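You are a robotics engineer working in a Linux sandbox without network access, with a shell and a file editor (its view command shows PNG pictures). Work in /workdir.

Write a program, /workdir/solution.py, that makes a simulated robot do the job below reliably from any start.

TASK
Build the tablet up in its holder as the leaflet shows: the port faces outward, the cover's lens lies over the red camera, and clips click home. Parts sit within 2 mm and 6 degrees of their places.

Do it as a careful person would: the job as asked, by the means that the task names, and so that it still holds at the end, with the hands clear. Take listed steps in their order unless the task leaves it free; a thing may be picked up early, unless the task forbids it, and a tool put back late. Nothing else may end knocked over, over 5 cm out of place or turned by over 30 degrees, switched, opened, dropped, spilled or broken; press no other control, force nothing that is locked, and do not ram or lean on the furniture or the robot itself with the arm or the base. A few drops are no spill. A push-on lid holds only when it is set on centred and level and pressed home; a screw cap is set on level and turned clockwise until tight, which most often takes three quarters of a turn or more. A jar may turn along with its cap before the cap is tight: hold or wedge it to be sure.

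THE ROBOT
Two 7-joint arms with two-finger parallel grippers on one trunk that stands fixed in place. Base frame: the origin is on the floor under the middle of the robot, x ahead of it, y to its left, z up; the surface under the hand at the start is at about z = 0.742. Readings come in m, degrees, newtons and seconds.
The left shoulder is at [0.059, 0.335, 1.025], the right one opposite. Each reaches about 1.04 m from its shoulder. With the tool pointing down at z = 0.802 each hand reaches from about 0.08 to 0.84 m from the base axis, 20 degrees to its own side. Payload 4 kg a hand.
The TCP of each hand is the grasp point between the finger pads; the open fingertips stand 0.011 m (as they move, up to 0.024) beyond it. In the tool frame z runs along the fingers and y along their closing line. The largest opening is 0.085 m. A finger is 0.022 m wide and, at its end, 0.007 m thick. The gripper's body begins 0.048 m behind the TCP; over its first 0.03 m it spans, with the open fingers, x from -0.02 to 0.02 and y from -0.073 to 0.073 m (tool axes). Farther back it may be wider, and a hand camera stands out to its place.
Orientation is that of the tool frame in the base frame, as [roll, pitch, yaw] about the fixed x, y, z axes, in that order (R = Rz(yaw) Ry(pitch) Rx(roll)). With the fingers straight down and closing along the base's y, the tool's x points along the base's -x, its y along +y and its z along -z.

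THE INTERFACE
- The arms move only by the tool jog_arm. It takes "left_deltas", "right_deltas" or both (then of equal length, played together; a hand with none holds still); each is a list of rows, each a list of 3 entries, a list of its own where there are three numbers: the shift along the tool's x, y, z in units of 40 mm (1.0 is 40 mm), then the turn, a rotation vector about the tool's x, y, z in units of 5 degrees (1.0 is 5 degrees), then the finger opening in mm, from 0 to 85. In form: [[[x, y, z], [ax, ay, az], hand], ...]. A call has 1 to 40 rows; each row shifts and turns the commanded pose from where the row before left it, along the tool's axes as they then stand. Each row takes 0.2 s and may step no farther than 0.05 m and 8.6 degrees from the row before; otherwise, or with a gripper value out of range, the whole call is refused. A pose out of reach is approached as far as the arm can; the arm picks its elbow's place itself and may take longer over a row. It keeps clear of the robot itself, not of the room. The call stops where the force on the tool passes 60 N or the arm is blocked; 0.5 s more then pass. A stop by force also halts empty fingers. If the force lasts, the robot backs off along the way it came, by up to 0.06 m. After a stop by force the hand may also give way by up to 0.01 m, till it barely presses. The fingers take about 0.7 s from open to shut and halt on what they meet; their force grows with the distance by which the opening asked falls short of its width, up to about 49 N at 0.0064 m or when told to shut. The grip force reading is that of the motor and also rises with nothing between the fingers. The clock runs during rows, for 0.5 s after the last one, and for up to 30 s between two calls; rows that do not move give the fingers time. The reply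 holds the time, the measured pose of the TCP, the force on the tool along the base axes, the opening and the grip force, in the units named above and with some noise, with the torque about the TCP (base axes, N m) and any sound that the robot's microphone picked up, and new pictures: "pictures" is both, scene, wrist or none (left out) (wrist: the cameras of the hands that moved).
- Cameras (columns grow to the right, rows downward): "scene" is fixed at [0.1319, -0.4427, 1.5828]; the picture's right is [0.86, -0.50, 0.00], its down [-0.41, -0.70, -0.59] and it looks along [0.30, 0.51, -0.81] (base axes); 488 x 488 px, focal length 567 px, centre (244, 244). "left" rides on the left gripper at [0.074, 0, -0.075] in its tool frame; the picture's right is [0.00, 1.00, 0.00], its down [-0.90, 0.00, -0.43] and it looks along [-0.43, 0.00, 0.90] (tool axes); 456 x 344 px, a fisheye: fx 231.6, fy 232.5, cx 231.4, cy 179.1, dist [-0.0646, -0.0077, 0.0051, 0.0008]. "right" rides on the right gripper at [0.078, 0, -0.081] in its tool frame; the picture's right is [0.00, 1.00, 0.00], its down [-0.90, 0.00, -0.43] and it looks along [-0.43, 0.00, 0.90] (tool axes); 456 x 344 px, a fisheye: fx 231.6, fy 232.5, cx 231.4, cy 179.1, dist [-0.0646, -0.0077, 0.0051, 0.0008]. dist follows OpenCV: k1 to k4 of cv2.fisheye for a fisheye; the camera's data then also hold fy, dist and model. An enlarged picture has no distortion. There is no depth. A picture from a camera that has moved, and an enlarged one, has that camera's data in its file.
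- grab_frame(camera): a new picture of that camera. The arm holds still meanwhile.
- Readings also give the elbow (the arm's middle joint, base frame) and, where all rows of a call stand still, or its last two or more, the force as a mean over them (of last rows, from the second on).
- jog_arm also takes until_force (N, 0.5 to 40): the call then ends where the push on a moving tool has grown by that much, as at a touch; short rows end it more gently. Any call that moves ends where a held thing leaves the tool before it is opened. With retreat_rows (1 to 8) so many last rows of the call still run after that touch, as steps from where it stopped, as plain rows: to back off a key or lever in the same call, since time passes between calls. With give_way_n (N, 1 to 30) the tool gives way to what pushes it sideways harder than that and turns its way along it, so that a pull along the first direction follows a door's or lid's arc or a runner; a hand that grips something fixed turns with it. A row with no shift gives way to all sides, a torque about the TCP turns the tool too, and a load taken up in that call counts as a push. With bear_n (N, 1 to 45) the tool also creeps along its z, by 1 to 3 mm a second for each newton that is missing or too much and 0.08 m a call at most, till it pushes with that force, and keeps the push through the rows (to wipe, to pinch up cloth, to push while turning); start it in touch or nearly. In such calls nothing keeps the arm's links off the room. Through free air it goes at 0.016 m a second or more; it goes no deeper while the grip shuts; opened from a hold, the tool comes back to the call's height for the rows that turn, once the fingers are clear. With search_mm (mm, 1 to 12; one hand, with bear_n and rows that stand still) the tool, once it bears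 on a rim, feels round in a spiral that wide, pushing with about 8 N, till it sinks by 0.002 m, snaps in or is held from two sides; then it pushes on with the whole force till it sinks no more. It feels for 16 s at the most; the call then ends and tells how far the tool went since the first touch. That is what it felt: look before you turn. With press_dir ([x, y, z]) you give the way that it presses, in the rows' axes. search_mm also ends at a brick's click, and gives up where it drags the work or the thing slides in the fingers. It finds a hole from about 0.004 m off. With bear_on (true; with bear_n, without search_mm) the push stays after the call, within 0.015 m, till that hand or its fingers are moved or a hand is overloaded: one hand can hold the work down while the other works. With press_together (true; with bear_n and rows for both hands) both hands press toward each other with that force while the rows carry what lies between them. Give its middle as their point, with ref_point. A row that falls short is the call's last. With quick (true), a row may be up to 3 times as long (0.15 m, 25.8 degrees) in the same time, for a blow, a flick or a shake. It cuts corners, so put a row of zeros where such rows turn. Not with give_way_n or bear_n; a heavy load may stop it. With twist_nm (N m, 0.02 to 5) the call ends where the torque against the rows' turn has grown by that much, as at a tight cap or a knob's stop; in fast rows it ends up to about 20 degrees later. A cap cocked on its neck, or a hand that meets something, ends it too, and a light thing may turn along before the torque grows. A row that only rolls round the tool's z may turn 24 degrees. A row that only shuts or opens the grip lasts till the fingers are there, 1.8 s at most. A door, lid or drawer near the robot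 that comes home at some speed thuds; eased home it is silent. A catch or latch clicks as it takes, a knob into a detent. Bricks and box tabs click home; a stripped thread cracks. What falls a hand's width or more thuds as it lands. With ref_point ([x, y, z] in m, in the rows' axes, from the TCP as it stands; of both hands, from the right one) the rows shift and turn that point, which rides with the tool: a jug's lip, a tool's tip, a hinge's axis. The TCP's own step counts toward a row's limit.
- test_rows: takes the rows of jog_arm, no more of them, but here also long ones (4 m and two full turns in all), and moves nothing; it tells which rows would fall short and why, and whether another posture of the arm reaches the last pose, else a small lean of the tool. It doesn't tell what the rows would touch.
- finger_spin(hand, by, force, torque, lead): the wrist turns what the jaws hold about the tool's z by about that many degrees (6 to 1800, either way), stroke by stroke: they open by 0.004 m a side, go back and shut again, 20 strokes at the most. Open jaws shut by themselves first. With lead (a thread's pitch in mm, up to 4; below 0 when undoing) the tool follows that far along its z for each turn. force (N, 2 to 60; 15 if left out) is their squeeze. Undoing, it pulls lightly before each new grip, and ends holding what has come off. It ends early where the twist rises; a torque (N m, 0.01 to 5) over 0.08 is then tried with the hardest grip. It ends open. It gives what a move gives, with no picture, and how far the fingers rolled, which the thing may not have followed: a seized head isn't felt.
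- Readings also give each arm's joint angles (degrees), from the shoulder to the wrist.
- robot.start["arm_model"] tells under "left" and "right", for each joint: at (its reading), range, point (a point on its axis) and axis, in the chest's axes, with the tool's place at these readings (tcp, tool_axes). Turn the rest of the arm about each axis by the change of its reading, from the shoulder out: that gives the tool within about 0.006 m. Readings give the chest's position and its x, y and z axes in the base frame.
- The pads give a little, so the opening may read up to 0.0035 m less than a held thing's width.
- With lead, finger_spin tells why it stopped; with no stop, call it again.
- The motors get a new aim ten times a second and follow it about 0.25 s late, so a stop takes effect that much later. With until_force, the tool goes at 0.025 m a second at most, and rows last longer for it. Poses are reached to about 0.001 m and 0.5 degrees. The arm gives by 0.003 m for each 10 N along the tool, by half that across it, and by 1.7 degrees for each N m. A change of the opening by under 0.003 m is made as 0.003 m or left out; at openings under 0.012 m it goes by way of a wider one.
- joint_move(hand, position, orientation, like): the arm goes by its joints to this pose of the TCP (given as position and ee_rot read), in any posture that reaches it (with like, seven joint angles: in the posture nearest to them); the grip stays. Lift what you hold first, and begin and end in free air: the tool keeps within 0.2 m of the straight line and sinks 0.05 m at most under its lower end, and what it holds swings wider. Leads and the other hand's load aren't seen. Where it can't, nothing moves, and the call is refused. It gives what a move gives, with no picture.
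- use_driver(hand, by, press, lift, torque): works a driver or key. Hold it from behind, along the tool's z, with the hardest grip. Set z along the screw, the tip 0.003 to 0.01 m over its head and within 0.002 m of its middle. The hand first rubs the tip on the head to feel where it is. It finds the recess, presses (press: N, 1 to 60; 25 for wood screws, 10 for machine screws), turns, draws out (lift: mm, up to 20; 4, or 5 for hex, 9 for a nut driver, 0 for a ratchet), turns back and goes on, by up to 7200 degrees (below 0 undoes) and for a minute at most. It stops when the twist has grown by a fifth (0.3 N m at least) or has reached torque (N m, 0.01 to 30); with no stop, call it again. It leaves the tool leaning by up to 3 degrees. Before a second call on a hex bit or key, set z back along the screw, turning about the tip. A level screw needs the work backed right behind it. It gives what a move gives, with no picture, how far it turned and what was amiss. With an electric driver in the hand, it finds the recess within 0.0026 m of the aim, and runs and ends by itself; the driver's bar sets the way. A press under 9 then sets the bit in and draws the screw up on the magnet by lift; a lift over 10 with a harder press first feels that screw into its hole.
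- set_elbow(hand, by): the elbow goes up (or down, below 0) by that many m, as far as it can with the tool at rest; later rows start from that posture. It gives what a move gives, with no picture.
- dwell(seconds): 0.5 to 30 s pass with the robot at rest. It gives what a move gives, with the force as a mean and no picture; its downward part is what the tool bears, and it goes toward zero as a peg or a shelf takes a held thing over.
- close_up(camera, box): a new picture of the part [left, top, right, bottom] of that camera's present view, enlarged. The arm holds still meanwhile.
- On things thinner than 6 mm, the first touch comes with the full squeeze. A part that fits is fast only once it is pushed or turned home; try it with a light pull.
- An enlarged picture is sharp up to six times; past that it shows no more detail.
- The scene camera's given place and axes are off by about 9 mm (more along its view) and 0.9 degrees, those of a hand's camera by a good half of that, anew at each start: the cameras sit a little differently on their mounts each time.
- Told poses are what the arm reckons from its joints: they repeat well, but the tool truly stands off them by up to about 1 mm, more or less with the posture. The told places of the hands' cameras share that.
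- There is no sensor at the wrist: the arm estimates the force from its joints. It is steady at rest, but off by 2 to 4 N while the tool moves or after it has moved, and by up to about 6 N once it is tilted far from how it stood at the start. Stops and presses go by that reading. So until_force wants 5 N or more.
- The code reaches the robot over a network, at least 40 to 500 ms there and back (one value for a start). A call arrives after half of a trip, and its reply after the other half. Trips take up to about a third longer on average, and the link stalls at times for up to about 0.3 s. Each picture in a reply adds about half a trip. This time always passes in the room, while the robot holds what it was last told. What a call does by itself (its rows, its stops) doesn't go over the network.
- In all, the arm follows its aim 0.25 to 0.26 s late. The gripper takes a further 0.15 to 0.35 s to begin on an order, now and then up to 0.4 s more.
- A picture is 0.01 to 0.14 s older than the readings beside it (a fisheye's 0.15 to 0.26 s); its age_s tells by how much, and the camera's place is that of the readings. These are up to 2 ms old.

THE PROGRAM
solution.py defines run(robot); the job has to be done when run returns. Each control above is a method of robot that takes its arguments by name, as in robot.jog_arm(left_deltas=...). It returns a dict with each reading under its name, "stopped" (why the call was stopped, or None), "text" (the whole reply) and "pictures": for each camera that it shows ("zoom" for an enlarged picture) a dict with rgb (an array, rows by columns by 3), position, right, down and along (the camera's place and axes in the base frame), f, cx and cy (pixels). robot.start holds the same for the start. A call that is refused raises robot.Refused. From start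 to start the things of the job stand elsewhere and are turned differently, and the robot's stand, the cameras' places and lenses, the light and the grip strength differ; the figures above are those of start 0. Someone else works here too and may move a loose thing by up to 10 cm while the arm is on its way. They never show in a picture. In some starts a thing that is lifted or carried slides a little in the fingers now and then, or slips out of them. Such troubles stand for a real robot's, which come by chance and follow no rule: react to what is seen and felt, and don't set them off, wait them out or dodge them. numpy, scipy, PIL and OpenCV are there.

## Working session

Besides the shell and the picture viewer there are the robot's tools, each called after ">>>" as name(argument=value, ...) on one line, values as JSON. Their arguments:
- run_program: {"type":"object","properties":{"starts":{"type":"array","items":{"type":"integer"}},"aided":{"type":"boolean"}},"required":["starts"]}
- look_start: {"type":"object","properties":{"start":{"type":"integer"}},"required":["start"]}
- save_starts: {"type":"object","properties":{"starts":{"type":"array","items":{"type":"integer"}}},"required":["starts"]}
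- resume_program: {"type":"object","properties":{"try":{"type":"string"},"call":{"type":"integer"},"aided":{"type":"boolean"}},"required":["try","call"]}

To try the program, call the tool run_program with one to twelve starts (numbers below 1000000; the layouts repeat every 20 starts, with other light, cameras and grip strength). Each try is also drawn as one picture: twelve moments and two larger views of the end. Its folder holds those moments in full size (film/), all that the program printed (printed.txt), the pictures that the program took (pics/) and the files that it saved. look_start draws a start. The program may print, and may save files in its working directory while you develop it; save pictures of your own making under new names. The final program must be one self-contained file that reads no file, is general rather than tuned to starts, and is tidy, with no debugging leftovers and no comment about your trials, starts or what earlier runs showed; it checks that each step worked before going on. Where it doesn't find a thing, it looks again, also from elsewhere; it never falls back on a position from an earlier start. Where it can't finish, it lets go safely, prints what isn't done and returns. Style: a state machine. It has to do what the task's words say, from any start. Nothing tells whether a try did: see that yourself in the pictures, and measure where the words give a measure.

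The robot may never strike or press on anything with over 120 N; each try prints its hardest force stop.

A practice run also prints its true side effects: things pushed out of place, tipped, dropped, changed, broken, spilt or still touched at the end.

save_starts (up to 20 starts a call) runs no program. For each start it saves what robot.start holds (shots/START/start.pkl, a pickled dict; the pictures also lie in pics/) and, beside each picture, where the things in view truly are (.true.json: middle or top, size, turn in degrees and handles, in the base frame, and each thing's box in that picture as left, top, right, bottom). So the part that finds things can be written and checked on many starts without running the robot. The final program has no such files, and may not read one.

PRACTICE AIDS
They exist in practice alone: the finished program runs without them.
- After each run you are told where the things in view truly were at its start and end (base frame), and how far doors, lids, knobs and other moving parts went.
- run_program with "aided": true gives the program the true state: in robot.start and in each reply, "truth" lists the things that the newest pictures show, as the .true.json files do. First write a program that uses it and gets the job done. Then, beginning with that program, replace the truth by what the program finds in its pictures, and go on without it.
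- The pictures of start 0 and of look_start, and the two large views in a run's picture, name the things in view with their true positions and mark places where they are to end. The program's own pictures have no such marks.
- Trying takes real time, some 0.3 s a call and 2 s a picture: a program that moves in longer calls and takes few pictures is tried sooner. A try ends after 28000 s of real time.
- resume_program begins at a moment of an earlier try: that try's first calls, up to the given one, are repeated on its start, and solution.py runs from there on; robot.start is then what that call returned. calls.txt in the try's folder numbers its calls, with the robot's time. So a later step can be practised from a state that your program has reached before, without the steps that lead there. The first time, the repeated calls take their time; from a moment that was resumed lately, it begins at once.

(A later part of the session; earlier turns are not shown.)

```bash
cd /workdir; cat src/a_geometry.py src/b_models.py
```

```text
import itertools
from dataclasses import dataclass
from enum import Enum, auto

import cv2
import numpy as np
from scipy.optimize import least_squares
from scipy.spatial.transform import Rotation


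# ----------------------------------------------------------------- geometry

def frame(rotation=np.eye(3), position=(0, 0, 0)):
    out = np.eye(4)
    out[:3, :3] = rotation
    out[:3, 3] = position
    return out


def pose(x=0.0, y=0.0, z=0.0, yaw=0.0):
    c, s = np.cos(np.radians(yaw)), np.sin(np.radians(yaw))
    return np.array([[c, -s, 0, x], [s, c, 0, y], [0, 0, 1, z], [0, 0, 0, 1.0]])


def twist(six):
    """The frame for a shift (mm) and a rotation vector (degrees)."""
    return frame(cv2.Rodrigues(np.radians(np.asarray(six[3:], float)))[0], six[:3])


def untwist(t):
    return np.r_[t[:3, 3], Rotation.from_matrix(t[:3, :3]).as_rotvec(degrees=True)]


def inverse(t):
    return frame(t[:3, :3].T, -t[:3, :3].T @ t[:3, 3])


def apply(t, points):
    return np.asarray(points) @ t[:3, :3].T + t[:3, 3]


def lifted(t, by):
    return pose(z=by) @ t


def yaw_of(t):
    return np.degrees(np.arctan2(t[1, 0], t[0, 0]))


def tilt_of(t):
    return np.degrees(np.arccos(np.clip(t[2, 2], -1, 1)))


def levelled(t):
    return pose(*t[:3, 3], yaw_of(t))


def wrap(angle, period=360.0):
    return (angle + period / 2) % period - period / 2


def apart(a, b):
    """The level distance between two frames."""
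    return float(np.linalg.norm(a[:2, 3] - b[:2, 3]))


def unit(vector):
    return vector / np.linalg.norm(vector)


def lattice(xs, ys, z=0.0):
    x, y = np.meshgrid(xs, ys)
    return np.stack([x, y, np.full_like(x, z, dtype=float)], -1)


class Solid:
    """An upright prism with rounded corners; with no height it is a print on what lies below.

    `trust` weighs its edges in a fit. A bevelled top rises by `ridge` over the edges that are seen.
    """

    def __init__(self, colour, x, y, w, h, bottom, top=None, radius=0.0, trust=1.0, ridge=0.0):
        self.colour, self.trust, self.ridge = colour, trust, ridge
        self.bottom = bottom
        self.top = bottom + 0.02 if top is None else top
        self.middle, self.half = np.array([x, y], float), np.array([w, h]) / 2
        self.radius = radius
        angles = np.radians(np.arange(0, 360, 15 if radius else 90))
        self.normals = np.c_[np.cos(angles), np.sin(angles)]
        self.offsets = self.normals @ self.middle + abs(self.normals) @ (self.half - radius) + radius

    def moved(self, x, y, z):
        return Solid(self.colour, *(self.middle + (x, y)), *(2 * self.half), self.bottom + z, self.top + z,
                     self.radius, self.trust, self.ridge)

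    def outline(self, step):
        """Points along the outline, sharp corners left out, and their outward normals."""
        core = self.half - self.radius
        points, normals = [], []
        for quarter in range(4):
            axis = quarter % 2
            out = np.eye(2)[axis] * (1 if quarter < 2 else -1)
            along = np.array([-out[1], out[0]])
            reach = core[1 - axis] - max(0.0, 0.7 - self.radius)
            count = int(2 * reach / step + 0.5)
            for k in range(count):
                points.append(out * self.half[axis] + along * reach * ((2 * k + 1) / count - 1))
                normals.append(out)
            count = int(np.pi / 2 * self.radius / step + 0.5) if self.radius > 1.4 else 0
            for k in range(count):
                angle = np.pi / 2 * (k + 0.5) / count
                normals.append(out * np.cos(angle) + along * np.sin(angle))
                points.append(core * (out + along) + self.radius * normals[-1])
        return np.reshape(points, (-1, 2)) + self.middle, np.reshape(normals, (-1, 2))

    def entry(self, origins, rays):
        """How far each downward ray goes till it enters (inf if never), and if by the top."""
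        upper = (self.top - origins[:, 2]) / rays[:, 2]
        lower = (self.bottom - origins[:, 2]) / rays[:, 2]
        a = origins[:, :2] + upper[:, None] * rays[:, :2]
        b = origins[:, :2] + lower[:, None] * rays[:, :2]
        near = np.flatnonzero(((np.minimum(a, b) <= self.middle + self.half)
                               & (np.maximum(a, b) >= self.middle - self.half)).all(1))
        distance, by_top = np.full(len(rays), np.inf), np.zeros(len(rays), bool)
        if len(near):
            out_a = a[near] @ self.normals.T - self.offsets
            out_b = b[near] @ self.normals.T - self.offsets
            cut = out_a / np.where(out_a == out_b, 1e-9, out_a - out_b)
            enter = np.where(out_a > 0, np.where(out_b > 0, 2.0, cut), 0.0).max(1)
            leave = np.where((out_a <= 0) & (out_b > 0), cut, 1.0).min(1)
            depth = upper[near] + enter * (lower[near] - upper[near])
            distance[near] = np.where(enter <= leave, depth, np.inf)
            by_top[near] = enter == 0
        return distance, by_top


class Model:
    """A thing made of solids. Its origin lies under its middle; `period` is its symmetry."""

    def __init__(self, solids, period=360, face=None, step=0.8):
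        self.solids, self.period = solids, period
        self.size = 2 * np.max([abs(s.middle) + s.half for s in solids], 0)
        self.height = max(s.top for s in solids)
        self.face = self.height if face is None else face
        self.radius = np.linalg.norm(self.size) / 2
        self.corners = lattice(*np.outer(self.size / 2, (-1, 1))).reshape(-1, 3)
        self.box = Solid('', 0, 0, *self.size, min(s.bottom for s in solids), self.height)
        points, normals, owners, trust = [], [], [], []
        for k, s in enumerate(solids):
            if not s.trust:
                continue
            xy, out = s.outline(step)
            for z, weight in [(s.top, 1.0), (s.bottom, 0.5)][:2 if s.top - s.bottom > 0.3 else 1]:
                points += [(*p, z) for p in xy]
                normals += [(*n, 0.0) for n in out]
                owners += [k] * len(xy)
                trust += [weight * s.trust] * len(xy)
        self.points, self.normals = np.reshape(points, (-1, 3)), np.reshape(normals, (-1, 3))
        self.owners, self.trust = np.array(owners), np.array(trust)

    def footprint(self, margin, step):
        """Points that cover the model's underside and a margin round it."""
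        reach = self.size / 2 + margin
        return lattice(*(np.linspace(-r, r, int(2 * r / step) + 2) for r in reach)).reshape(-1, 3)


def cast(scene, origins, rays):
    """Follows rays into a list of (model, frame).

    Gives the first solid on each ray, counted through the whole list (-1 for none),
    the distance to it, and whether it is met on its top.
    """
    origins = np.broadcast_to(origins, rays.shape)
    index, nearest = np.full(len(rays), -1), np.full(len(rays), np.inf)
    on_top, count = np.zeros(len(rays), bool), 0
    for model, at in scene:
        local_origins, local_rays = apply(inverse(at), origins), rays @ at[:3, :3]
        local_rays[:, 2] = np.minimum(local_rays[:, 2], -1e-3)
        near = np.flatnonzero(model.box.entry(local_origins, local_rays)[0] < np.inf)
        local_origins, local_rays = local_origins[near], local_rays[near]
        for number, solid in enumerate(model.solids if len(near) else (), count):
            distance, by_top = solid.entry(local_origins, local_rays)
            closer = distance < nearest[near]
            hit = near[closer]
            index[hit], nearest[hit], on_top[hit] = number, distance[closer], by_top[closer]
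        count += len(model.solids)
    return index, nearest, on_top


def highest(scene, points):
    """The height of the scene over each of the points (-inf where there is nothing)."""
    origins = np.c_[points[:, :2], np.full(len(points), 2000.0)]
    index, distance, _ = cast(scene, origins, np.tile([0.0, 0.0, -1.0], (len(points), 1)))
    return 2000.0 - distance + np.array([s.ridge for model, _ in scene for s in model.solids])[index]


# ------------------------------------------------------------------- the kit

COLOURS = {
    'black': (52, 51, 51), 'floor': (135, 135, 135), 'cream': (170, 165, 155),
    'white': (192, 187, 177), 'steel': (158, 155, 152), 'gold': (180, 145, 76),
    'red': (154, 55, 51), 'purple': (89, 61, 116), 'blue': (47, 76, 133),
    'glass': (10, 14, 33), 'teal': (48, 130, 127), 'yellow': (196, 165, 51),
    'orange': (198, 112, 48), 'amber': (160, 108, 48), 'green': (52, 92, 60),
    'pale green': (107, 132, 112), 'chrome': (175, 172, 168), 'finger': (30, 30, 30),
}
METALS = {'steel': 0.9, 'gold': 0.9, 'chrome': 0.6}      # how much their brightness varies


def fence(colour, x, y, w, h, bottom, top, wall, ridge):
    """Four bars round an opening of w by h."""
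    dx, dy = (w + wall) / 2, (h + wall) / 2
    bars = [(x + s * dx, y, wall, h + 2 * wall) for s in (-1, 1)] + [(x, y + s * dy, w + 2 * wall, wall) for s in (-1, 1)]
    return [Solid(colour, *bar, bottom, top, trust=0.5, ridge=ridge) for bar in bars]


def tablet_model():
    """The frame in its holder; the origin is on the frame's floor, the main board's side is +y."""
    pockets = [('black', -81, -30, 22, 36, 4.6), ('black', 81, -30, 22, 36, 4.6), ('red', -78, 42, 15, 15, 4.9),
               ('white', -83, 10, 12, 28, 2.9), ('purple', 64.5, 45, 11, 11, 4.8), ('blue', 85, 33, 18, 24, 4.9),
               ('gold', 81, 5, 13, 13, 4)]
    solids = [Solid('cream', 0, 0, 223.5, 143.5, -12, -3, 5, trust=0.2),
              Solid('floor', 0, 0, 200, 120, -3, 0, trust=0),
              Solid('pale green', 0, 39, 108, 30, 0, radius=1.5)]
    solids += fence('black', 0, 0, 195.6, 115.6, -2.9, 2.4, 4.7, 0.6)
    for colour, x, y, w, h, inset in pockets:
        solids.append(Solid(colour, x, y, w - inset, h - inset, 0, radius=4.4 if colour == 'gold' else 0.8))
        solids += fence('black', x, y, w + 0.5, h + 0.5, 0, 1.4, 2.1, 1.0)
    for sx, sy in itertools.product((-1, 1), repeat=2):
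        for x in (-33, 33):
            solids.append(Solid('black', x + sx * 25.35, -18 + sy * 33.3, 2.2, 12, 0, 1.4, trust=0.5, ridge=1.0))
            solids.append(Solid('black', x + sx * 20.3, -18 + sy * 38.3, 12, 2.2, 0, 1.4, trust=0.5, ridge=1.0))
        solids.append(Solid('black', sx * 98.5, sy * 54, 2.5, 5, 0, 6.5, trust=0))
        solids.append(Solid('black', sx * 94, sy * 58.5, 5, 2.5, 0, 6.5, trust=0))
        solids.append(Solid('cream', sx * 106.5, sy * 53.5, 6, 31, -3, 1, trust=0))
        solids.append(Solid('cream', sx * 90, sy * 66.5, 26, 6, -3, 1, trust=0))
    solids += [Solid('gold', x, 47, 3, 3, 0, 6, 1.5, trust=0) for x in (-50, 50)]
    return Model(solids, face=0.5, step=1.5)


def camera_model(colour, side, height, lens, glass):
    return Model([Solid(colour, 0, 0, side, side, 0, height - 2.1, 1.5, ridge=0.5),
                  Solid('black', 0, 0, lens, lens, height - 1.6, height - 0.6, lens / 2),
                  Solid('glass', 0, 0, glass, glass, height - 0.1, radius=glass / 2, trust=0.2)], 90, step=0.5)


def module_model(colour, top):
    return Model([Solid(colour, 0, 0, 18.1, 13.1, 0, 4.1, 1, ridge=0.4), Solid(top, 0, 0, 10, 6, 4.6)], 180, step=0.6)


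def board_model():
    solids = [Solid('green', 0, 0, 110.1, 30.2, 0, 1.9), Solid('black', 0, 3, 26.2, 13.4, 2, 3.7, trust=0.3)]
    for side, colour in ((-1, 'yellow'), (1, 'teal')):
        solids += fence(colour, side * 31.1, 5.45, 18.9, 14.1, 2, 3.4, 1.2, 0.6)
        solids.append(Solid('gold', side * 33, -11, 12, 4, 2.1, trust=0.5))
    marks = [('white', 16.5, -1.7, 7, 4.2), ('white', 16.5, -6.1, 7.6, 3.2), ('yellow', -25.5, -5.6, 12.3, 5.2),
             ('black', 1.9, -11.5, 3, 2.2)]
    return Model(solids + [Solid(*mark, 2, trust=0.5) for mark in marks], face=2, step=1.0)


def cover_model():
    solids = [Solid('orange', 0, 0, 204.8, 124.6, 0, 7.8, 7), Solid('black', 0, 0, 120, 28, 9, 20.5, 9, trust=0.5),
              Solid('black', -78, 42, 22, 22, 9, 9.6, 4)]
    for side in (-1, 1):
        solids += [Solid('black', side * 35, y, 10, 2.4, 9, 13.7, trust=0.5) for y in (-36.3, -47.7)]
        solids.append(Solid('black', side * 56.5, -42, 2.2, 9, 9, 13, trust=0.3))
    return Model(solids, face=10, step=1.5)


def port_model():
    """The socket points along +x; the printed pads and chips are its clearest marks."""
    solids = [Solid('blue', 0, 0, 17.8, 23.75, 0, 2.5, 1.5, ridge=0.5), Solid('blue', -5.5, 0, 4.7, 22.4, 2.6, 6),
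              Solid('steel', 4.1, 0, 9.4, 8.8, 2.6, 5.6, 0.8, trust=0.3)]
    marks = [('white', 4.8, -9.45, 2, 2.25), ('yellow', -1.4, 6.8, 1.15, 3.4), ('yellow', 6.5, -5.6, 1.4, 2.3),
             ('black', 3.8, 7.3, 1, 3.1), ('black', 1.1, -8.4, 2.2, 2.8)]
    return Model(solids + [Solid(*mark, 3, radius=0.4, trust=1.5) for mark in marks], face=3, step=0.5)


def pen_model():
    """Flat slices through the pen's axis and along its crest; its flanks mirror the ground, its black tips are clear."""
    solids = [Solid('chrome', 0, 0, 95.3, 7.6, 3.65, trust=0.06), Solid('chrome', 0, 0, 93.8, 4, 7, trust=0.5, ridge=0.9)]
    for side in (-1, 1):
        solids += [Solid('black', side * x, 0, 2.62, w, 3.65, trust=1.5) for x, w in ((48.95, 6.55), (51.55, 5.5), (54.15, 4.45))]
        solids.append(Solid('black', side * 48.4, 0, 3, 4, 6.9))
    return Model(solids, 180, face=5, step=0.4)


TABLET, BOARD, PORT, COVER, PEN = tablet_model(), board_model(), port_model(), cover_model(), pen_model()
SPEAKER = Model([Solid('black', 0, 0, 22, 36, 0, 6.4, 3, ridge=0.5), Solid('steel', 0, 0, 14, 22, 6.9, radius=3.3),
                 Solid('black', 0, 0, 9, 17, 6.95, radius=3)], 180)
ANTENNA = Model([Solid('white', 0, 0, 12.2, 28.2, 0, 5.4, 2, ridge=0.5)]
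                + [Solid('gold', 0, y, 7, 1.6, 5.9, trust=0.5) for y in (-9, -3, 3, 9)], 180, step=0.6)
MOTOR = Model([Solid('gold', 0, 0, 12.7, 12.7, 0, 5.5, 6.35, ridge=0.5), Solid('steel', 0, 0, 7.2, 7.2, 6, radius=3.6)],
              15, step=0.5)
LARGE_CAMERA, SMALL_CAMERA = camera_model('red', 15, 8, 11.4, 7.4), camera_model('purple', 11, 7, 8.4, 5.4)
MODEM, READER = module_model('teal', 'black'), module_model('yellow', 'steel')
SHIELD = Model([Solid('steel', 0, 0, 29.8, 16.9, 0, 4, 1, ridge=0.5)], 180)
BATTERY = Model([Solid('black', 0, 0, 48, 66, 0, 5.2, 2, ridge=0.7), Solid('amber', 0, 37.1, 48, 8.2, 0, 1.7),
                 Solid('gold', 0, 37, 12, 4, 2.1, trust=0.3), Solid('white', 0, -25.3, 44, 9, 5.9)], step=1.2)
BRIDGE = Model([Solid('orange', 0, 0, 14.1, 17.1, 0, 3.4, 1, ridge=0.5)]
               + [Solid('steel', 0, y, 10, 4.5, 4) for y in (-5, 5)], 180, step=0.6)


@dataclass(eq=False)
class Part:
    """A step of the leaflet: what goes where, and how it is handled."""

    name: str
    model: Model
    place: tuple              # x, y and z of its underside in the tablet
    widths: tuple             # across x and across y; None where it is not gripped that way
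    rim: float                # height of the gripped faces
    top: float                # height at which it is pressed
    clip: float = 0.0         # how high its clips hold it till they click
    drop: float = 0.8         # how far it may fall into its place
    lowest: float = -1.2      # the fingertips stay above this height on it
    proof: float = 0.55       # the share of its edges that has to be seen
    host: Model = None        # the loose part that bears its socket

    @property
    def slot(self):
        return pose(*self.place)

    @property
    def thin(self):
        """Whether it is too low for the flats of upright fingers."""
        return self.rim < 3


PARTS = [
    Part('left speaker', SPEAKER, (-81, -30, 0), (22, 36), 7, 7),
    Part('right speaker', SPEAKER, (81, -30, 0), (22, 36), 7, 7),
    Part('large camera', LARGE_CAMERA, (-78, 42, 0), (15, 15), 6.4, 8),
    Part('antenna', ANTENNA, (-83, 10, 0), (12, 28), 6, 6),
    Part('small camera', SMALL_CAMERA, (64.5, 45, 0), (11, 11), 5.4, 7),
    Part('port board', PORT, (85, 33, 0), (17.5, 23), 5.7, 5.8, proof=0.5),
    Part('vibration motor', MOTOR, (81, 5, 0), (12.6, 12.6), 6, 6),
    Part('main board', BOARD, (0, 39.5, 0), (None, 30), 2, 4, drop=4.5, proof=0.5),
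    Part('modem', MODEM, (31, 45, 2), (18, 13), 4.5, 4.8, clip=1.5, host=BOARD),
    Part('card reader', READER, (-31, 45, 2), (18, 13), 4.5, 4.8, clip=1.5, host=BOARD),
    Part('shield can', SHIELD, (0, 42.5, 2), (30, 17), 4.5, 4.6, clip=1.5, host=BOARD),
    Part('left battery', BATTERY, (-33, -22, 0), (48, 66), 6, 6),
    Part('right battery', BATTERY, (33, -22, 0), (48, 66), 6, 6),
    Part('left bridge', BRIDGE, (-33, 21.5, 2.4), (14, 17), 4, 4.3, clip=1.5),
    Part('right bridge', BRIDGE, (33, 21.5, 2.4), (14, 17), 4, 4.3, clip=1.5),
    Part('cover', COVER, (0, 0, 3), (None, 28), 22, 22, clip=0.9, lowest=11.5),
    Part('pen', PEN, (0, -42, 12.2), (None, 7.6), 4.6, 7.6, clip=1.5, proof=0.5),
]


def assembly(parts):
    """The tablet with these parts in their places."""
    return Model(TABLET.solids + [s.moved(*p.place) for p in parts for s in p.model.solids], face=0.5, step=1.2)
```

```bash
cd /workdir; cat src/c_vision.py
```

```text
# -------------------------------------------------------------------- vision

WIDE, NARROW = (2.4, 1.6, 1.0, 0.6, 0.5), (0.8, 0.6, 0.5)      # how far edges are sought, round by round


class Picture:
    """A picture with its camera's frame (x right, y down, z along), colours evened out by `gain`."""

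    def __init__(self, data, mount=np.eye(4), gain=1.0):
        self.data, self.gain = data, gain
        axes = Rotation.from_matrix(np.c_[data['right'], data['down'], data['along']]).as_matrix()
        self.told = frame(axes, 1000 * np.asarray(data['position']))
        self.camera = self.told @ mount
        self.image = cv2.GaussianBlur(np.float32(data['rgb'] * gain), (0, 0), 0.8)
        self.blockers = []

    @property
    def eye(self):
        return self.camera[:3, 3]

    def project(self, points, camera=None):
        camera, d = self.camera if camera is None else camera, self.data
        q = (points - camera[:3, 3]) @ camera[:3, :3]
        if d.get('model') == 'fisheye':
            r = np.hypot(q[..., 0], q[..., 1])
            angle = np.arctan2(r, q[..., 2])
            scale = angle * np.polyval([*d['dist'][::-1], 1], angle ** 2) / np.maximum(r, 1e-9)
        else:
            scale = 1 / np.maximum(q[..., 2], 1e-3)
        focal = np.array([d['f'], d.get('fy', d['f'])])
        return q[..., :2] * scale[..., None] * focal + (d['cx'], d['cy'])

    def scale(self, point):
        """Pixels for each millimetre at that point."""
        return self.data['f'] / max((point - self.eye) @ self.camera[:3, 2], 1.0)

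    def inside(self, pixels, margin=2):
        rows, columns = self.image.shape[:2]
        return ((pixels > margin) & (pixels < (columns - margin, rows - margin))).all(-1)

    def sample(self, pixels):
        at = np.float32(pixels - 0.5)
        return cv2.remap(self.image, at[..., 0], at[..., 1], cv2.INTER_LINEAR,
                         borderMode=cv2.BORDER_REPLICATE)


def likeness(image, colour, shade=0.55):
    """From 0 to 1, how well each pixel fits a colour whose brightness varies by `shade`."""
    colour = np.float32(colour)
    total, wanted = image.sum(-1, keepdims=True) + 45, colour.sum() + 45
    hue = (((image + 15) / total - (colour + 15) / wanted) ** 2).sum(-1) / 0.085 ** 2
    light = (np.log(total[..., 0] / wanted) / shade) ** 2
    return np.float32(1 / (1 + (hue + light) ** 2))


def edge_field(image, floor):
    """The edges' direction as a doubled-angle vector whose length saturates at 1."""
    root = np.sqrt(image + 4)
    gx, gy = (cv2.Sobel(root, cv2.CV_32F, *axis, scale=0.125) for axis in ((1, 0), (0, 1)))
    xx, yy, xy = (cv2.GaussianBlur(p.sum(-1), (0, 0), 0.6) for p in (gx * gx, gy * gy, gx * gy))
    return np.dstack([xx - yy, 2 * xy]) / (xx + yy + floor ** 2)[..., None]


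class Plan:
    """Part of a picture, redrawn as the plane z = 0 of `base` looks from above."""

    def __init__(self, picture, base, half, density):
        self.picture, self.base, self.density = picture, base, density
        self.counts = np.ceil(np.broadcast_to(half, 2) * density).astype(int)
        grid = lattice(*(np.arange(-n, n + 1) / density for n in self.counts))
        pixels = picture.project(apply(base, grid))
        self.seen = picture.inside(pixels)
        shrink = picture.scale(base[:3, 3]) / density
        source = picture.image
        if shrink > 1.5:
            source = cv2.GaussianBlur(source, (0, 0), 0.45 * shrink)
        at = np.float32(pixels - 0.5)
        self.image = cv2.remap(source, at[..., 0], at[..., 1], cv2.INTER_LINEAR,
                               borderMode=cv2.BORDER_REPLICATE)
        self.edges = np.float32(edge_field(self.image, 0.3) * self.seen[..., None])
        self.colours = {}

    def colour(self, name):
        if name not in self.colours:
            self.colours[name] = likeness(self.image, COLOURS[name], METALS.get(name, 0.55)) * self.seen
        return self.colours[name]

    def match(self, model, yaw, ray):
        """How well the model, turned by yaw and seen along the ray, fits at each pixel."""
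        turn = pose(z=-model.face, yaw=yaw)
        counts = np.ceil((abs(turn[:2, :2]) @ model.size / 2 + 2) * self.density + 2).astype(int)
        grid = lattice(*(np.arange(-n, n + 1) / self.density for n in counts))
        rays = np.tile(ray, (grid.size // 3, 1))
        index, _, on_top = cast([(model, turn)], grid.reshape(-1, 3) - 100 * rays, rays)
        index, on_top = index.reshape(grid.shape[:2]), on_top.reshape(grid.shape[:2])
        names = np.array([s.colour for s in model.solids] + [''])[index]
        shades = np.float32([COLOURS[s.colour] for s in model.solids] + [(0, 255, 255)])[index]
        edges = np.float32(edge_field(cv2.GaussianBlur(shades, (0, 0), 0.6), 1.0))
        crosswise = edges @ (np.cos(np.radians(2 * yaw)), np.sin(np.radians(2 * yaw))) > 0
        sides = [edges * part[..., None] / np.linalg.norm(edges[part], axis=1).sum() for part in (crosswise, ~crosswise)]

        def spread(image, kernel):
            border = counts[1], counts[1], counts[0], counts[0]
            return cv2.matchTemplate(cv2.copyMakeBorder(image, *border, cv2.BORDER_CONSTANT),
                                     kernel, cv2.TM_CCORR)

        colours, weights = 0.0, 0.0
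        for name in sorted(set(names[on_top]) - {'', 'glass'}):
            patch = np.float32((names == name) & on_top)
            weight = np.sqrt(patch.sum())
            colours = colours + weight * np.log(spread(self.colour(name), patch / patch.sum()).clip(0) + 0.03)
            weights += weight
        return np.sqrt(np.prod([spread(self.edges, side).clip(0) for side in sides], 0)) * np.exp(colours / weights)

    def search(self, model, yaws, count=1):
        """The best places of the model in this plane, as (score, frame), the best first."""
        ray = (self.base[:3, 3] - self.picture.eye) @ self.base[:3, :3]
        best, best_yaw = np.zeros(self.seen.shape, np.float32), np.zeros(self.seen.shape)
        for yaw in yaws:
            score = self.match(model, yaw, unit(ray))
            best_yaw[score > best] = yaw
            best = np.maximum(best, score)
        found = []
        for _ in range(count):
            row, column = np.unravel_index(best.argmax(), best.shape)
            x, y = (np.array([column, row]) - self.counts) / self.density
            found.append((float(best[row, column]), self.base @ pose(x, y, -model.face, best_yaw[row, column])))
            cv2.circle(best, (int(column), int(row)), int(0.6 * model.size.min() * self.density), 0, -1)
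        return found


class Edges:
    """Those edges of a model that a picture should show, and where they are found in it."""

    def __init__(self, picture, model, at, others=()):
        self.picture = picture
        scene = [(model, at), *others, *picture.blockers]
        names = np.array([s.colour for m, _ in scene for s in m.solids] + [''])
        shades = np.float32([COLOURS.get(name, (0, 0, 0)) for name in names])
        shown = np.flatnonzero(picture.inside(picture.project(apply(at, model.points)), 6))
        points, normals = model.points[shown], model.normals[shown]
        inner, _, inner_top = cast(scene, picture.eye, apply(at, points - 0.3 * normals) - picture.eye)
        outer, _, outer_top = cast(scene, picture.eye, apply(at, points + 0.7 * normals) - picture.eye)
        keep = (inner == model.owners[shown]) & (names[inner] != names[outer]) & (names[outer] != 'finger')
        self.points, self.normals, self.trust = points[keep], normals[keep], model.trust[shown][keep]
        self.within = (shades[inner] * np.where(inner_top, 1, 0.6)[:, None])[keep]
        self.beyond = (shades[outer] * np.where(outer_top, 1, 0.6)[:, None])[keep]
        self.open = (outer < 0)[keep]
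        self.signed = (~np.isin(names[inner], list(METALS)) & (inner_top | (names[inner] == 'black')))[keep]
        self.scale = picture.scale(at[:3, 3])

    def find(self, at, reach):
        """Looks for each edge across its line, up to `reach` mm from where `at` puts it."""
        if not len(self.points):
            self.pixels, self.across, self.weight = np.zeros((0, 2)), np.zeros((0, 2)), np.zeros(0)
            return
        project = self.picture.project
        pixels = project(apply(at, self.points))
        along = project(apply(at, self.points + 0.1 * np.cross((0, 0, 1), self.normals))) - pixels
        outward = project(apply(at, self.points + 0.1 * self.normals)) - pixels
        across = along[:, ::-1] * (1, -1) / np.linalg.norm(along, axis=1, keepdims=True)
        across *= np.sign((across * outward).sum(1, keepdims=True))
        span = max(1.5, reach * self.scale)
        steps = np.arange(-np.ceil(2 * span) - 3, np.ceil(2 * span) + 4) / 2
        profile = self.picture.sample(pixels[:, None] + across[:, None] * steps[:, None])
        change, steps = profile[:, :-4] - profile[:, 4:], steps[2:-2]
        wanted = self.within - np.where(self.open[:, None], profile[:, -1], self.beyond)
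        wanted /= np.linalg.norm(wanted, axis=1, keepdims=True) + 1e-6
        strength = np.where(self.signed[:, None], (change * wanted[:, None]).sum(2),
                            np.linalg.norm(change, axis=2))
        peak = (strength[:, 1:-1] >= strength[:, :-2]) & (strength[:, 1:-1] > strength[:, 2:])
        merit = np.where(peak, strength[:, 1:-1] * (1 - 0.4 * (steps[1:-1] / span) ** 2), 0)
        k, rows = merit.argmax(1) + 1, np.arange(len(pixels))
        before, top, after = (strength[rows, k + shift] for shift in (-1, 0, 1))
        offset = steps[k] + np.clip(0.25 * (before - after) / np.minimum(before - 2 * top + after, -1e-6), -0.3, 0.3)
        self.pixels, self.across = pixels + across * offset[:, None], across
        self.weight = self.trust * np.clip((merit.max(1) - 3) / 8, 0, 1)

    def errors(self, at, camera=None):
        """How far the found edges lie from the model's, in mm."""
        pixels = self.picture.project(apply(at, self.points), camera)
        return ((pixels - self.pixels) * self.across).sum(1) / self.scale

    def residuals(self, at, reach, camera=None):
        """The errors, robustly squashed and so weighed that a picture counts as a few readings."""
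        errors, knee = self.errors(at, camera), max(0.3 * reach, 0.35 / self.scale)
        squashed = np.sign(errors) * knee * np.sqrt(np.log1p((errors / knee) ** 2))
        return squashed * np.sqrt(self.weight * 16 / max(self.trust.sum(), 30)) / 0.08

    def support(self, at):
        """The share of the edges that are found where the model has them."""
        close = abs(self.errors(at)) < max(0.3, 0.7 / self.scale)
        return float((self.trust * close * (self.weight > 0.2 * self.trust)).sum() / max(self.trust.sum(), 1e-6))


def fit(pictures, model, start, sigma, others=(), reaches=WIDE[1:]):
    """Moves a model till its edges lie on those in the pictures.

    `sigma` tells how far it may lie from `start` along and about its own axes.
    Gives the frame and the share of its edges that are confirmed.
    """
    at = start
    for number, reach in enumerate(reaches):
        if number in (0, len(reaches) - 2):
            views = [Edges(p, model, at, others) for p in pictures]
        for view in views:
            view.find(at, reach)

        def residuals(six):
            trial = start @ twist(six)
            return np.concatenate([v.residuals(trial, reach) for v in views] + [six / np.asarray(sigma)])

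        at = start @ twist(least_squares(residuals, untwist(inverse(start) @ at), max_nfev=12).x)
    return at, min(view.support(at) for view in views)


def along_ray(picture, at, rise):
    """The frame that looks the same in the picture but lies higher by `rise`."""
    ray = at[:3, 3] - picture.eye
    return pose(*(ray * rise / ray[2])) @ at


def scan(picture, model, middle, half, count=1, finer=1.0):
    """The likeliest places of a model that lies, turned any way, on the level of `middle`."""
    length = model.size.max()
    density = finer * (1.4 if length < 40 else 0.8 if length < 150 else 0.5)
    yaws = np.arange(0, model.period, min(15, np.degrees(6 / density / length)))
    return Plan(picture, pose(*middle[:2], middle[2] + model.face), half, density).search(model, yaws, count)


def pinpoint(picture, model, guess, rises=(0,)):
    """The best match of a model close to a guess, as (score, frame)."""
    density = min(4, 160 / model.size.max())
    found = [Plan(picture, lifted(along_ray(picture, guess, rise), model.face), model.size / 2 + 8, density)
             .search(model, np.arange(-4, 5) * min(2.5, 80 / model.size.max()))[0] for rise in rises]
    return max(found, key=lambda f: f[0])


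def fit_freely(pictures, model, guess, others):
    """Like `fit`, for a thing that may be propped up.

    A small thing is taken as level unless it fits clearly better otherwise; one picture tells little of its height.
    """
    large = model.radius > 30
    deep, leans = large or len(pictures) > 1, np.where(model.size[::-1] > 10, 3, 0.1)
    sigma = (3, 3, 3 if deep else 0.1, *(leans if large else (0.4, 0.4)), 5)
    at, support = fit(pictures, model, guess, sigma, others, reaches=NARROW)
    if support < 0.85:
        at, support = max((at, support), fit(pictures, model, guess, sigma, others), key=lambda f: f[1])
    best = support + (0.08 if large else 0.15)
    for drop, axis in itertools.product((2, -2, 6, -6), (0, 1)):
        angle = np.degrees(2 * drop / model.size[1 - axis])
        if deep and best < 0.85 and abs(angle) < 25:
            start = guess @ twist(np.eye(6)[3 + axis] * angle)
            trial = fit(pictures, model, start, (3, 3, 3, *leans, 5), others, reaches=WIDE)
            if trial[1] > best:
                (at, support), best = trial, trial[1]
    return at, support
```

```bash
cd /workdir; cat src/d_arm.py src/e_setup.py src/f_grips.py
```

```text
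# ---------------------------------------------------------------------- arms

TABLE_Z = 742.0
FLOOR_RISE = 11.8         # of the frame's floor over the mat
CRUISE = 850.0
LEAFLET_GAP, LEAFLET_LEAN = 150.0, 0.3
FOLDED, STRETCHED = 262.0, 724.0      # the wrist's least and greatest distance from the shoulder
FINGER_HALF, FINGER_THICK = 11.0, 7.5
HOME_JOINTS = [-35, 5, 0, 101, 0, 74, 160]
FLIP = np.diag([-1.0, 1.0, -1.0, 1.0])
HULL = np.array([(x, side * y, z) for side in (-1, 1) for x, y, z in
                 ((12, 35, -22), (-12, 35, -22), (22, 62, 48), (-22, 62, 48), (-105, 22, 70), (50, 30, 130))])


class Setback(Exception):
    """A step did not go as planned."""


class Shortfall(Setback):
    """An arm did not get where it was sent."""


def tip_depth(opening):
    """How far the fingertips stand below the TCP at this opening."""
    return np.sqrt(57.5 ** 2 - (opening / 2 - 5.6) ** 2) - 33.35


def fingers(opening):
    """What the gripper hides from its camera."""
    low = -tip_depth(opening)
    links = [(23, 7.9, low), (23, 16, low + 16), (26, 26, low + 34), (30, 40, low + 50)]
    return Model([Solid('finger', 0, side * (opening + thick - 0.4) / 2, width, thick, bottom, 70, trust=0)
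                  for side in (-1, 1) for width, thick, bottom in links]
                 + [Solid('finger', 0, 0, 42, 146, 54, 70, trust=0)])


def pads(narrow, wide, margin=0.3):
    """Points of the hand's frame that the undersides of the fingers sweep between two openings."""
    outside = wide / 2 + FINGER_THICK + margin
    across = np.r_[np.linspace(narrow / 2 + 0.3, outside, 11), outside + 4, outside + 8]
    rise = np.r_[np.zeros(11), 8, 14] - tip_depth(narrow)
    return np.array([(x, side * y, z) for x in np.linspace(-1, 1, 23) * (FINGER_HALF + margin)
                     for side in (-1, 1) for y, z in zip(across, rise)])


def headroom(scene, at, points):
    """How far the scene rises above these points of a frame, at the most."""
    points = apply(at, points)
    return (highest(scene, points) - points[:, 2]).max()


class Arm:
    """One arm. Its hand frame lies in the TCP with z up the wrist and the camera on the -x side."""

    def __init__(self, robot, side):
        self.robot, self.side = robot, side
        self.sign = 1 if side == 'left' else -1
        self.shoulder = np.array([59.0, 335.0 * self.sign, 1025.0])
        self.opening, self.clicked, self.missed = 85.0, False, []
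        self.read(robot.start)
        self.aim = self.at        # the commanded pose, which the rows step on from
        self.wide = Picture(robot.start['pictures'][side])
        self.camera = inverse(self.at) @ self.wide.told
        self.mount, self.gain, self.tablet = np.eye(4), 1.0, None

    def read(self, reply):
        turn = Rotation.from_euler('xyz', reply[self.side + '_ee_rot'], degrees=True).as_matrix()
        self.at = frame(turn, 1000 * np.asarray(reply[self.side + '_position'])) @ FLIP
        self.width = 1000 * reply[self.side + '_gripper_width']
        self.squeeze = reply[self.side + '_gripper_force']
        self.clicked |= any(sound in str(reply.get('heard')) for sound in ('snap', 'click'))
        self.reply = reply

    def holds(self, width):
        return self.squeeze > 6 and -3.5 < self.width - width < 2

    def wrist(self, at):
        """Where the wrist is from the shoulder with the hand there."""
        return apply(at, (0, 0, 310)) - self.shoulder

    def bearing(self, at):
        x, y, _ = self.wrist(at)
        return np.degrees(np.arctan2(y, x))

    def wind(self, at):
        """How far the wrist is wound from its stop, in degrees."""
        return (self.sign * (yaw_of(at) - self.bearing(at)) + 25) % 360 - 25

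    def reaches(self, at):
        across = self.sign * at[1, 3] + 0.9 * (at[0, 3] - 250) + 20
        return FOLDED < np.linalg.norm(self.wrist(at)) < STRETCHED and across > 0 and 3 < self.wind(at) < 325

    def doubt(self, at):
        """How often the arm has fallen short of poses like that one."""
        return sum(apart(at, goal) < 50 and np.linalg.norm(untwist(inverse(goal) @ at)[3:]) < 20 for goal in self.missed)

    def exposure(self, at):
        """How far the hand there reaches into the room where the leaflets may stand."""
        if self.tablet is None:
            return 0.0
        x, _, z = apply(at, HULL).T
        return max(0.0, (x - LEAFLET_LEAN * (z - TABLE_Z)).max() - self.tablet[0, 3] - LEAFLET_GAP)

    def nearest(self, at):
        """That pose, drawn towards the middle of the arm's range till it is reached."""
        way = np.array([420.0, 250.0 * self.sign]) - at[:2, 3]
        tries = (pose(*(way * share)) @ at for share in np.linspace(0, 1, 41))
        return next((p for p in tries if self.reaches(p)), None)

    def route(self, start, goal, step):
        """Poses from one to the other, turning the way round that the wrist allows."""
        turn = self.sign * (self.wind(goal) - self.wind(start)) + wrap(self.bearing(goal) - self.bearing(start))
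        leans = [untwist(inverse(levelled(p)) @ p) for p in (start, goal)]
        shift = goal[:3, 3] - start[:3, 3]
        angle = np.hypot(turn, np.linalg.norm(leans[1] - leans[0]))
        count = int(max(np.linalg.norm(shift) / step, angle / 8)) + 1
        return [pose(*(start[:3, 3] + k * shift), yaw_of(start) + k * turn) @ twist(leans[0] + k * (leans[1] - leans[0]))
                for k in np.arange(1, count + 1) / count]

    def move(self, *goals, opening=None, step=40.0, rest=0, **options):
        """Goes through the goals and rests for so many rows; gives the reason of a stop, or None."""
        self.opening = self.opening if opening is None else float(np.clip(opening, 0, 85))
        poses = [self.aim]
        for goal in goals:
            poses += self.route(poses[-1], goal, step)
        poses += poses[-1:] * rest
        steps = [untwist(FLIP @ inverse(a) @ b @ FLIP) for a, b in zip(poses, poses[1:])]
        rows = [[(s[:3] / 40).tolist(), (s[3:] / 5).tolist(), self.opening] for s in steps]
        for first in range(0, len(rows), 40):
            self.read(self.robot.jog_arm(**{self.side + '_deltas': rows[first:first + 40]}, **options))
            if self.reply['stopped']:
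                break
        stopped, self.aim = self.reply['stopped'], poses[-1]
        if stopped or 'bear_n' in options:
            self.aim = lifted(self.aim, self.at[2, 3] - self.aim[2, 3])
        if self.miss(self.aim) > (1.5 if stopped else 20):
            self.aim = self.at
        return stopped

    def rise(self, height, step=20.0):
        """Goes straight up till the TCP is at least that high."""
        for _ in range(2):
            if self.at[2, 3] < height - 2:
                self.move(lifted(self.aim, height - self.aim[2, 3]), step=step)

    def detour(self, start, goal):
        """Poses between two that keep the hand clear of the leaflets and the wrist clear of the shoulder."""
        route = self.route(start, goal, 40)
        if max(map(self.exposure, route)) > max(self.exposure(start), self.exposure(goal)) + 1:
            return [pose(min(0.0, self.tablet[0, 3] + 50 - at[0, 3])) @ at for at in (start, goal)]
        closest = min(route, key=lambda at: np.linalg.norm(self.wrist(at)))
        wrist = self.wrist(closest)
        lack = FOLDED - np.linalg.norm(wrist)
        return [pose(*(wrist[:2] * (1.3 * lack + 20) / np.linalg.norm(wrist[:2]))) @ closest] if lack > 0 else []

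    def travel(self, goal, height, opening=None):
        """Rises to that height, goes over the goal and down to it."""
        if goal is None:
            raise Setback(f'the {self.side} arm does not reach that far')
        legs = []
        if apart(self.aim, goal) > 25 or abs(self.wind(goal) - self.wind(self.aim)) > 20:
            legs = [lifted(at, max(0.0, height - at[2, 3])) for at in (self.aim, goal)]
            legs[1:1] = self.detour(*legs)
        stopped = self.move(*legs, goal, opening=opening, rest=3)
        if not stopped and self.miss(goal) > 2:
            self.aim = self.at
            stopped = self.move(*legs[-1:] * (apart(self.at, goal) > 25), goal, rest=3)
        if stopped and 'left the tool' in stopped:
            raise Setback('it slipped out of the fingers')
        if stopped or self.miss(goal) > 4:
            self.aim = self.at
            self.missed.append(goal)
            raise Shortfall(f'the {self.side} arm did not get there ({stopped or "out of reach"})')
        self.aim = goal @ twist(0.3 * untwist(inverse(goal) @ self.at))

    def miss(self, goal):
        error = untwist(inverse(goal) @ self.at)
        return np.linalg.norm(error * (1, 1, 1, 0.5, 0.5, 0.5))

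    def look(self, point, half):
        """An enlarged picture that shows `half` mm to each side of the point."""
        camera = self.at @ self.camera @ self.mount
        rows, columns = self.wide.image.shape[:2]
        reach = int(np.clip(half * self.wide.data['f'] / np.linalg.norm(point - camera[:3, 3]), 36, rows / 2))
        u, v = np.clip(self.wide.project(point, camera), reach, (columns - reach, rows - reach)).astype(int).tolist()
        reply = self.robot.close_up(camera=self.side, box=[u - reach, v - reach, u + reach, v + reach])
        picture = Picture(reply['pictures']['zoom'], self.mount, self.gain)
        picture.hand = picture.told @ inverse(self.camera)
        picture.blockers = [(fingers(self.width), picture.hand)]
        return picture

    def viewpoint(self, point, distance, yaw, slant=0.0, lean=0.0, aside=0.0):
        """The hand's pose from which its camera sees the point at a slant from the vertical."""
        hand = pose(yaw=yaw) @ twist((0, 0, 0, 0, lean, 0))
        eye = point + apply(pose(yaw=yaw), (-distance * np.sin(np.radians(slant)), aside,
                                            distance * np.cos(np.radians(slant))))
        return pose(*(eye - apply(hand, (self.camera @ self.mount)[:3, 3]))) @ hand

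    def overlook(self, point, distance, yaw):
        """A pose in reach for looking down on the point, turned near to yaw and clear of the leaflets."""
        views = [(0.004 * abs(turn) + 0.03 * slant, self.viewpoint(point, distance, yaw + turn, slant))
                 for turn in range(-180, 180, 15) for slant in (4, 15, 27, 38)]
        views = [(cost + 0.1 * self.exposure(at) + self.doubt(at), at) for cost, at in views if self.reaches(at)]
        return min(views, key=lambda view: view[0])[1] if views else None

    def feel(self, goal):
        """Creeps down towards the goal; gives the height of the TCP where it rests on something, or None."""
        if not self.move(goal, step=1.0, until_force=6) and self.at[2, 3] < goal[2, 3] + 2.5:
            return None
        self.move(lifted(self.aim, self.at[2, 3] - self.aim[2, 3] - 1.5))
        return self.at[2, 3]

    def sink(self, goal):
        """Goes to a goal nearby, and sees to it that the hand does not end above it."""
        self.move(goal)
        for _ in range(2):
            if self.at[2, 3] > goal[2, 3] + 0.3:
                self.move(lifted(self.aim, goal[2, 3] - self.at[2, 3]))

    def park(self, unwind=False):
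        """Goes up and to its own side, into the posture from which the whole table is reached."""
        home = pose(350, 500 * self.sign, 1050, 50 * self.sign)
        if self.miss(home) > 10:
            self.rise(900, 40)
            self.move(home)
        if unwind or self.miss(home) > 10 or abs(self.reply[self.side + '_joint angles'][-1] - HOME_JOINTS[-1]) > 60:
            angles = Rotation.from_matrix((home @ FLIP)[:3, :3]).as_euler('xyz', degrees=True)
            self.read(self.robot.joint_move(hand=self.side, position=(home[:3, 3] / 1000).tolist(),
                                            orientation=angles.tolist(), like=HOME_JOINTS))
            self.aim = self.at


# --------------------------------------------------------------- calibration

CALIBRATION_VIEWS = [(240, 0, 12, 0, 0), (200, 0, 10, 0, 60), (200, 0, 10, 0, -60), (240, 0, 32, -20, 0),
                     (210, 90, 8, 0, 0), (170, 180, 10, 0, 0), (300, 180, 8, 0, 0)]


def spot_tablet(arm):
    """The tablet's rough frame, from high views."""
    for x, y in ((540, 0), (540, 150), (540, -150), (380, 0)):
        middle = pose(x, y, TABLE_Z + FLOOR_RISE)
        arm.travel(arm.nearest(arm.viewpoint(middle[:3, 3], 380, 0, 12)), CRUISE, opening=85)
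        picture = arm.look(middle[:3, 3], 230)
        _, rough = Plan(picture, middle, 250, 0.35).search(TABLET, range(0, 360, 4))[0]
        at, support = settle_on_tablet(picture, rough, range(-30, 31, 6), (-3, -1.5, 0, 1.5, 3))
        if support > 0.45:
            return pose(*at[:2, 3], middle[2, 3], yaw_of(at))
    raise Setback('the tablet was not found')


def settle_on_tablet(picture, guess, depths, yaws):
    """Where the tablet seems to be in a picture whose camera is only roughly known."""
    found = [Plan(picture, along_ray(picture, guess, depth), (135, 95), 0.6).search(TABLET, yaws)[0]
             for depth in depths]
    return fit([picture], TABLET, max(found, key=lambda f: f[0])[1], (5, 5, 5, 1, 1, 2), reaches=WIDE)


def calibrate(arm, guess):
    """Finds how the camera sits on the hand, and where this arm reckons the tablet to be."""
    views, unknowns, arm.tablet = [], np.zeros(10), guess

    def solve(height, doubt):
        def residuals(x):
            tablet = guess @ pose(*x[6:])
            seen = [v.residuals(tablet, reach, v.picture.told @ twist(x[:6])) for v in views]
            return np.concatenate([*seen, x[:6] / (8, 8, 15, 1, 1, 1), [(tablet[2, 3] - height) / doubt]])

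        for reach in (30, 3, 0.6):
            unknowns[:] = least_squares(residuals, unknowns).x
        arm.mount, arm.tablet = twist(unknowns[:6]), guess @ pose(*unknowns[6:])

    for distance, yaw, slant, lean, aside in CALIBRATION_VIEWS:
        middle = arm.tablet[:3, 3]
        arm.travel(arm.nearest(arm.viewpoint(middle, distance, yaw * arm.sign, slant, lean, aside)), CRUISE, opening=85)
        picture = arm.look(middle, 120)
        depths = (-5, 0, 5) if views else range(-30, 31, 6)
        at, support = settle_on_tablet(picture, arm.tablet, depths, (-1.5, 0, 1.5))
        if support > 0.5:
            views.append(Edges(picture, TABLET, at))
            views[-1].find(at, 0.6)
            solve(guess[2, 3], 3)
            floor = picture.sample(picture.project(apply(at, lattice(np.arange(-50, 51, 5), np.arange(-45, 15, 5)))))
            arm.gain = arm.gain * (np.array(COLOURS['floor']) / np.median(floor, (0, 1))) ** (1 / len(views))
    if len(views) < 4:
        raise Setback(f'the {arm.side} camera could not be calibrated')
    bay = min((arm.tablet @ pose(x, -25) for x in (-33, 33)), key=lambda p: -arm.sign * p[1, 3])
    above = pose(*bay[:2, 3], bay[2, 3] + tip_depth(0) + 10)
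    arm.travel(above, CRUISE, opening=0)
    height = arm.feel(lifted(above, -25))
    arm.rise(CRUISE)
    if height is None:
        raise Setback('the floor of the frame was not felt')
    solve(height - tip_depth(0), 0.05)


# --------------------------------------------------------------------- grips

SPREAD = 5.5              # the fingers come down this much wider than the part
CHAMFER = 1.5             # of the fingertips
PITCH = 25.0              # a hand that leans so far takes a thin plate with the corners of its fingertips


def release(width):
    """The opening that lets go of a part."""
    return max(width + 3.5, 13.0)


class Bench:
    """A map of the table with a cell for each millimetre: 0 is bare mat, 1 is taken or unseen."""

    def __init__(self):
        self.busy = np.ones((1600, 1100), np.float32)
        self.mat = None

    def cells(self, points):
        x, y = np.clip(np.round(points[..., :2]) + (0, 800), 0, (1099, 1599)).astype(int).reshape(-1, 2).T
        return y, x

    def note(self, picture, middle, half):
        plan = Plan(picture, pose(*np.round(middle[:2]), TABLE_Z + 3), half, 1.0)
        if self.mat is None:
            self.mat = np.median(plan.image[plan.seen], 0)
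        busy = (np.linalg.norm(plan.edges, axis=2) ** 2 + 1 - likeness(plan.image, self.mat)) / 2
        grid = apply(plan.base, lattice(*(np.arange(-n, n + 1) for n in plan.counts)))
        self.busy[self.cells(grid[plan.seen])] = busy[plan.seen]

    def vacate(self, model, at):
        """Notes that a part was taken from there: the mat is bare now, unless something propped the part up."""
        propped = apply(at, model.corners)[:, 2].max() > TABLE_Z + 3.5
        self.busy[self.cells(apply(at, model.footprint(14 if propped else 4, 0.6)))] = propped

    def clutter(self, points):
        return float(self.busy[self.cells(points)].mean())


@dataclass
class Grip:
    """A way of taking a part from where it lies."""

    arm: Arm
    source: np.ndarray        # the part's frame, of those that its symmetry allows
    hand: np.ndarray          # where the hand closes
    width: float
    room: float               # between the fingertips and the ground
    bite: float               # how far the flats of the pads overlap the part
    direct: bool              # whether the part can go into its place as held
    cost: float = 0.0

    def covers(self, points):
        """The share of the points that lie under the open fingertips."""
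        x, y, _ = abs(apply(inverse(self.hand), points)).T
        return np.mean((x < FINGER_HALF + 2) & (y < self.width / 2 + 12) & (y > self.width / 2))


def clearance_needed(part, built, held, width, margin=0.3):
    """How high over its place the part still is when the fingers that hold it meet something."""
    return headroom([(built, np.eye(4))], part.slot @ inverse(held), pads(width, release(width), margin))


def hand_poses(part, at, pitch):
    """Ways of setting the fingertips beside the part, level with its underside."""
    model = part.model
    for axis, flip, step, turn in itertools.product([k for k in (0, 1) if part.widths[k]], (0, 180), range(-3, 4),
                                                    range(0, 360, max(45, model.period))):
        source = at @ pose(yaw=turn)
        spot = source @ pose(yaw=90 - 90 * axis + flip) @ pose(step * np.clip(model.size[1 - axis] / 12, 2.5, 9))
        rims = apply(spot, [(0, side * part.widths[axis] / 2, part.rim) for side in (-1, 1)])
        width, base = np.linalg.norm(rims[0, :2] - rims[1, :2]), rims[:, 2].min() - part.rim
        hand = (pose(*rims[:, :2].mean(0), base, yaw_of(spot)) @ twist((2 if pitch else 0, 0, 0, 0, pitch, 0))
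                @ pose(-FINGER_HALF if pitch else 0, 0, tip_depth(width)))
        yield source, hand, width, base, abs(step)


def grips_at_pitch(part, at, arms, built, pitch):
    tablet = arms[0].tablet
    mat = tablet[2, 3] - FLOOR_RISE
    lowest = apply(at, part.model.corners)[:, 2].min()
    surface = lowest if lowest < mat + 2.2 else mat
    scene = [(built, tablet)] + [(BATTERY, at)] * (part.model is BATTERY)      # a finger may stand on its flap
    chamfer = CHAMFER * (np.cos(np.radians(pitch)) - np.sin(np.radians(pitch)))

    def in_reach(arm, hand):
        return arm.reaches(hand) and arm.reaches(lifted(hand, 50))

    for source, hand, width, base, offset in hand_poses(part, at, pitch):
        able = [arm for arm in arms if in_reach(arm, hand)]
        if not able:
            continue
        ground = max(surface - base, headroom(scene, hand, pads(width, width + SPREAD, 0.8)))
        deepest = max(part.lowest, ground + (0 if part.thin and pitch else 0.4))
        options = [(False, deepest, 3.0)]
        for margin, penalty in ((2.2, 0.0), (1.0, 1.0)):
            needed = clearance_needed(part, built, inverse(hand) @ source, width, margin)
            options.append((True, max(deepest, needed - max(part.drop, part.clip) + 0.5), penalty))
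        for arm, (direct, rise, penalty) in itertools.product(able, options):
            closing, bite = lifted(hand, rise), part.rim - rise - chamfer
            stops = [closing] + [arm.tablet @ part.slot @ inverse(source) @ closing] * direct
            if bite > 0 and in_reach(arm, stops[-1]):
                shallow = 8 * (1.2 - bite) if part.thin else 4 * (0.9 - bite)
                cost = (penalty + max(0.0, shallow) - min(bite, 2.5) + 0.15 * offset + 0.02 * width
                        + (0.02 if part.thin else 0.08) * pitch + 0.05 * sum(map(arm.exposure, stops)) + 2 * sum(map(arm.doubt, stops))
                        + np.mean([arm.wind(stop) + apart(stop, pose(*arm.shoulder)) for stop in stops]) / 500)
                yield Grip(arm, source, closing, width, rise - ground, bite, direct, cost)


def possible_grips(part, at, arms, built):
    """The grips that the known surroundings and the arms' reach allow; the hand leans only where it has to."""
    for pitches in ((0, PITCH),) if part.thin else ((0,), (PITCH / 2, PITCH)):
        grips = [grip for pitch in pitches for grip in grips_at_pitch(part, at, arms, built, pitch)]
        if grips:
            break
    return grips
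```

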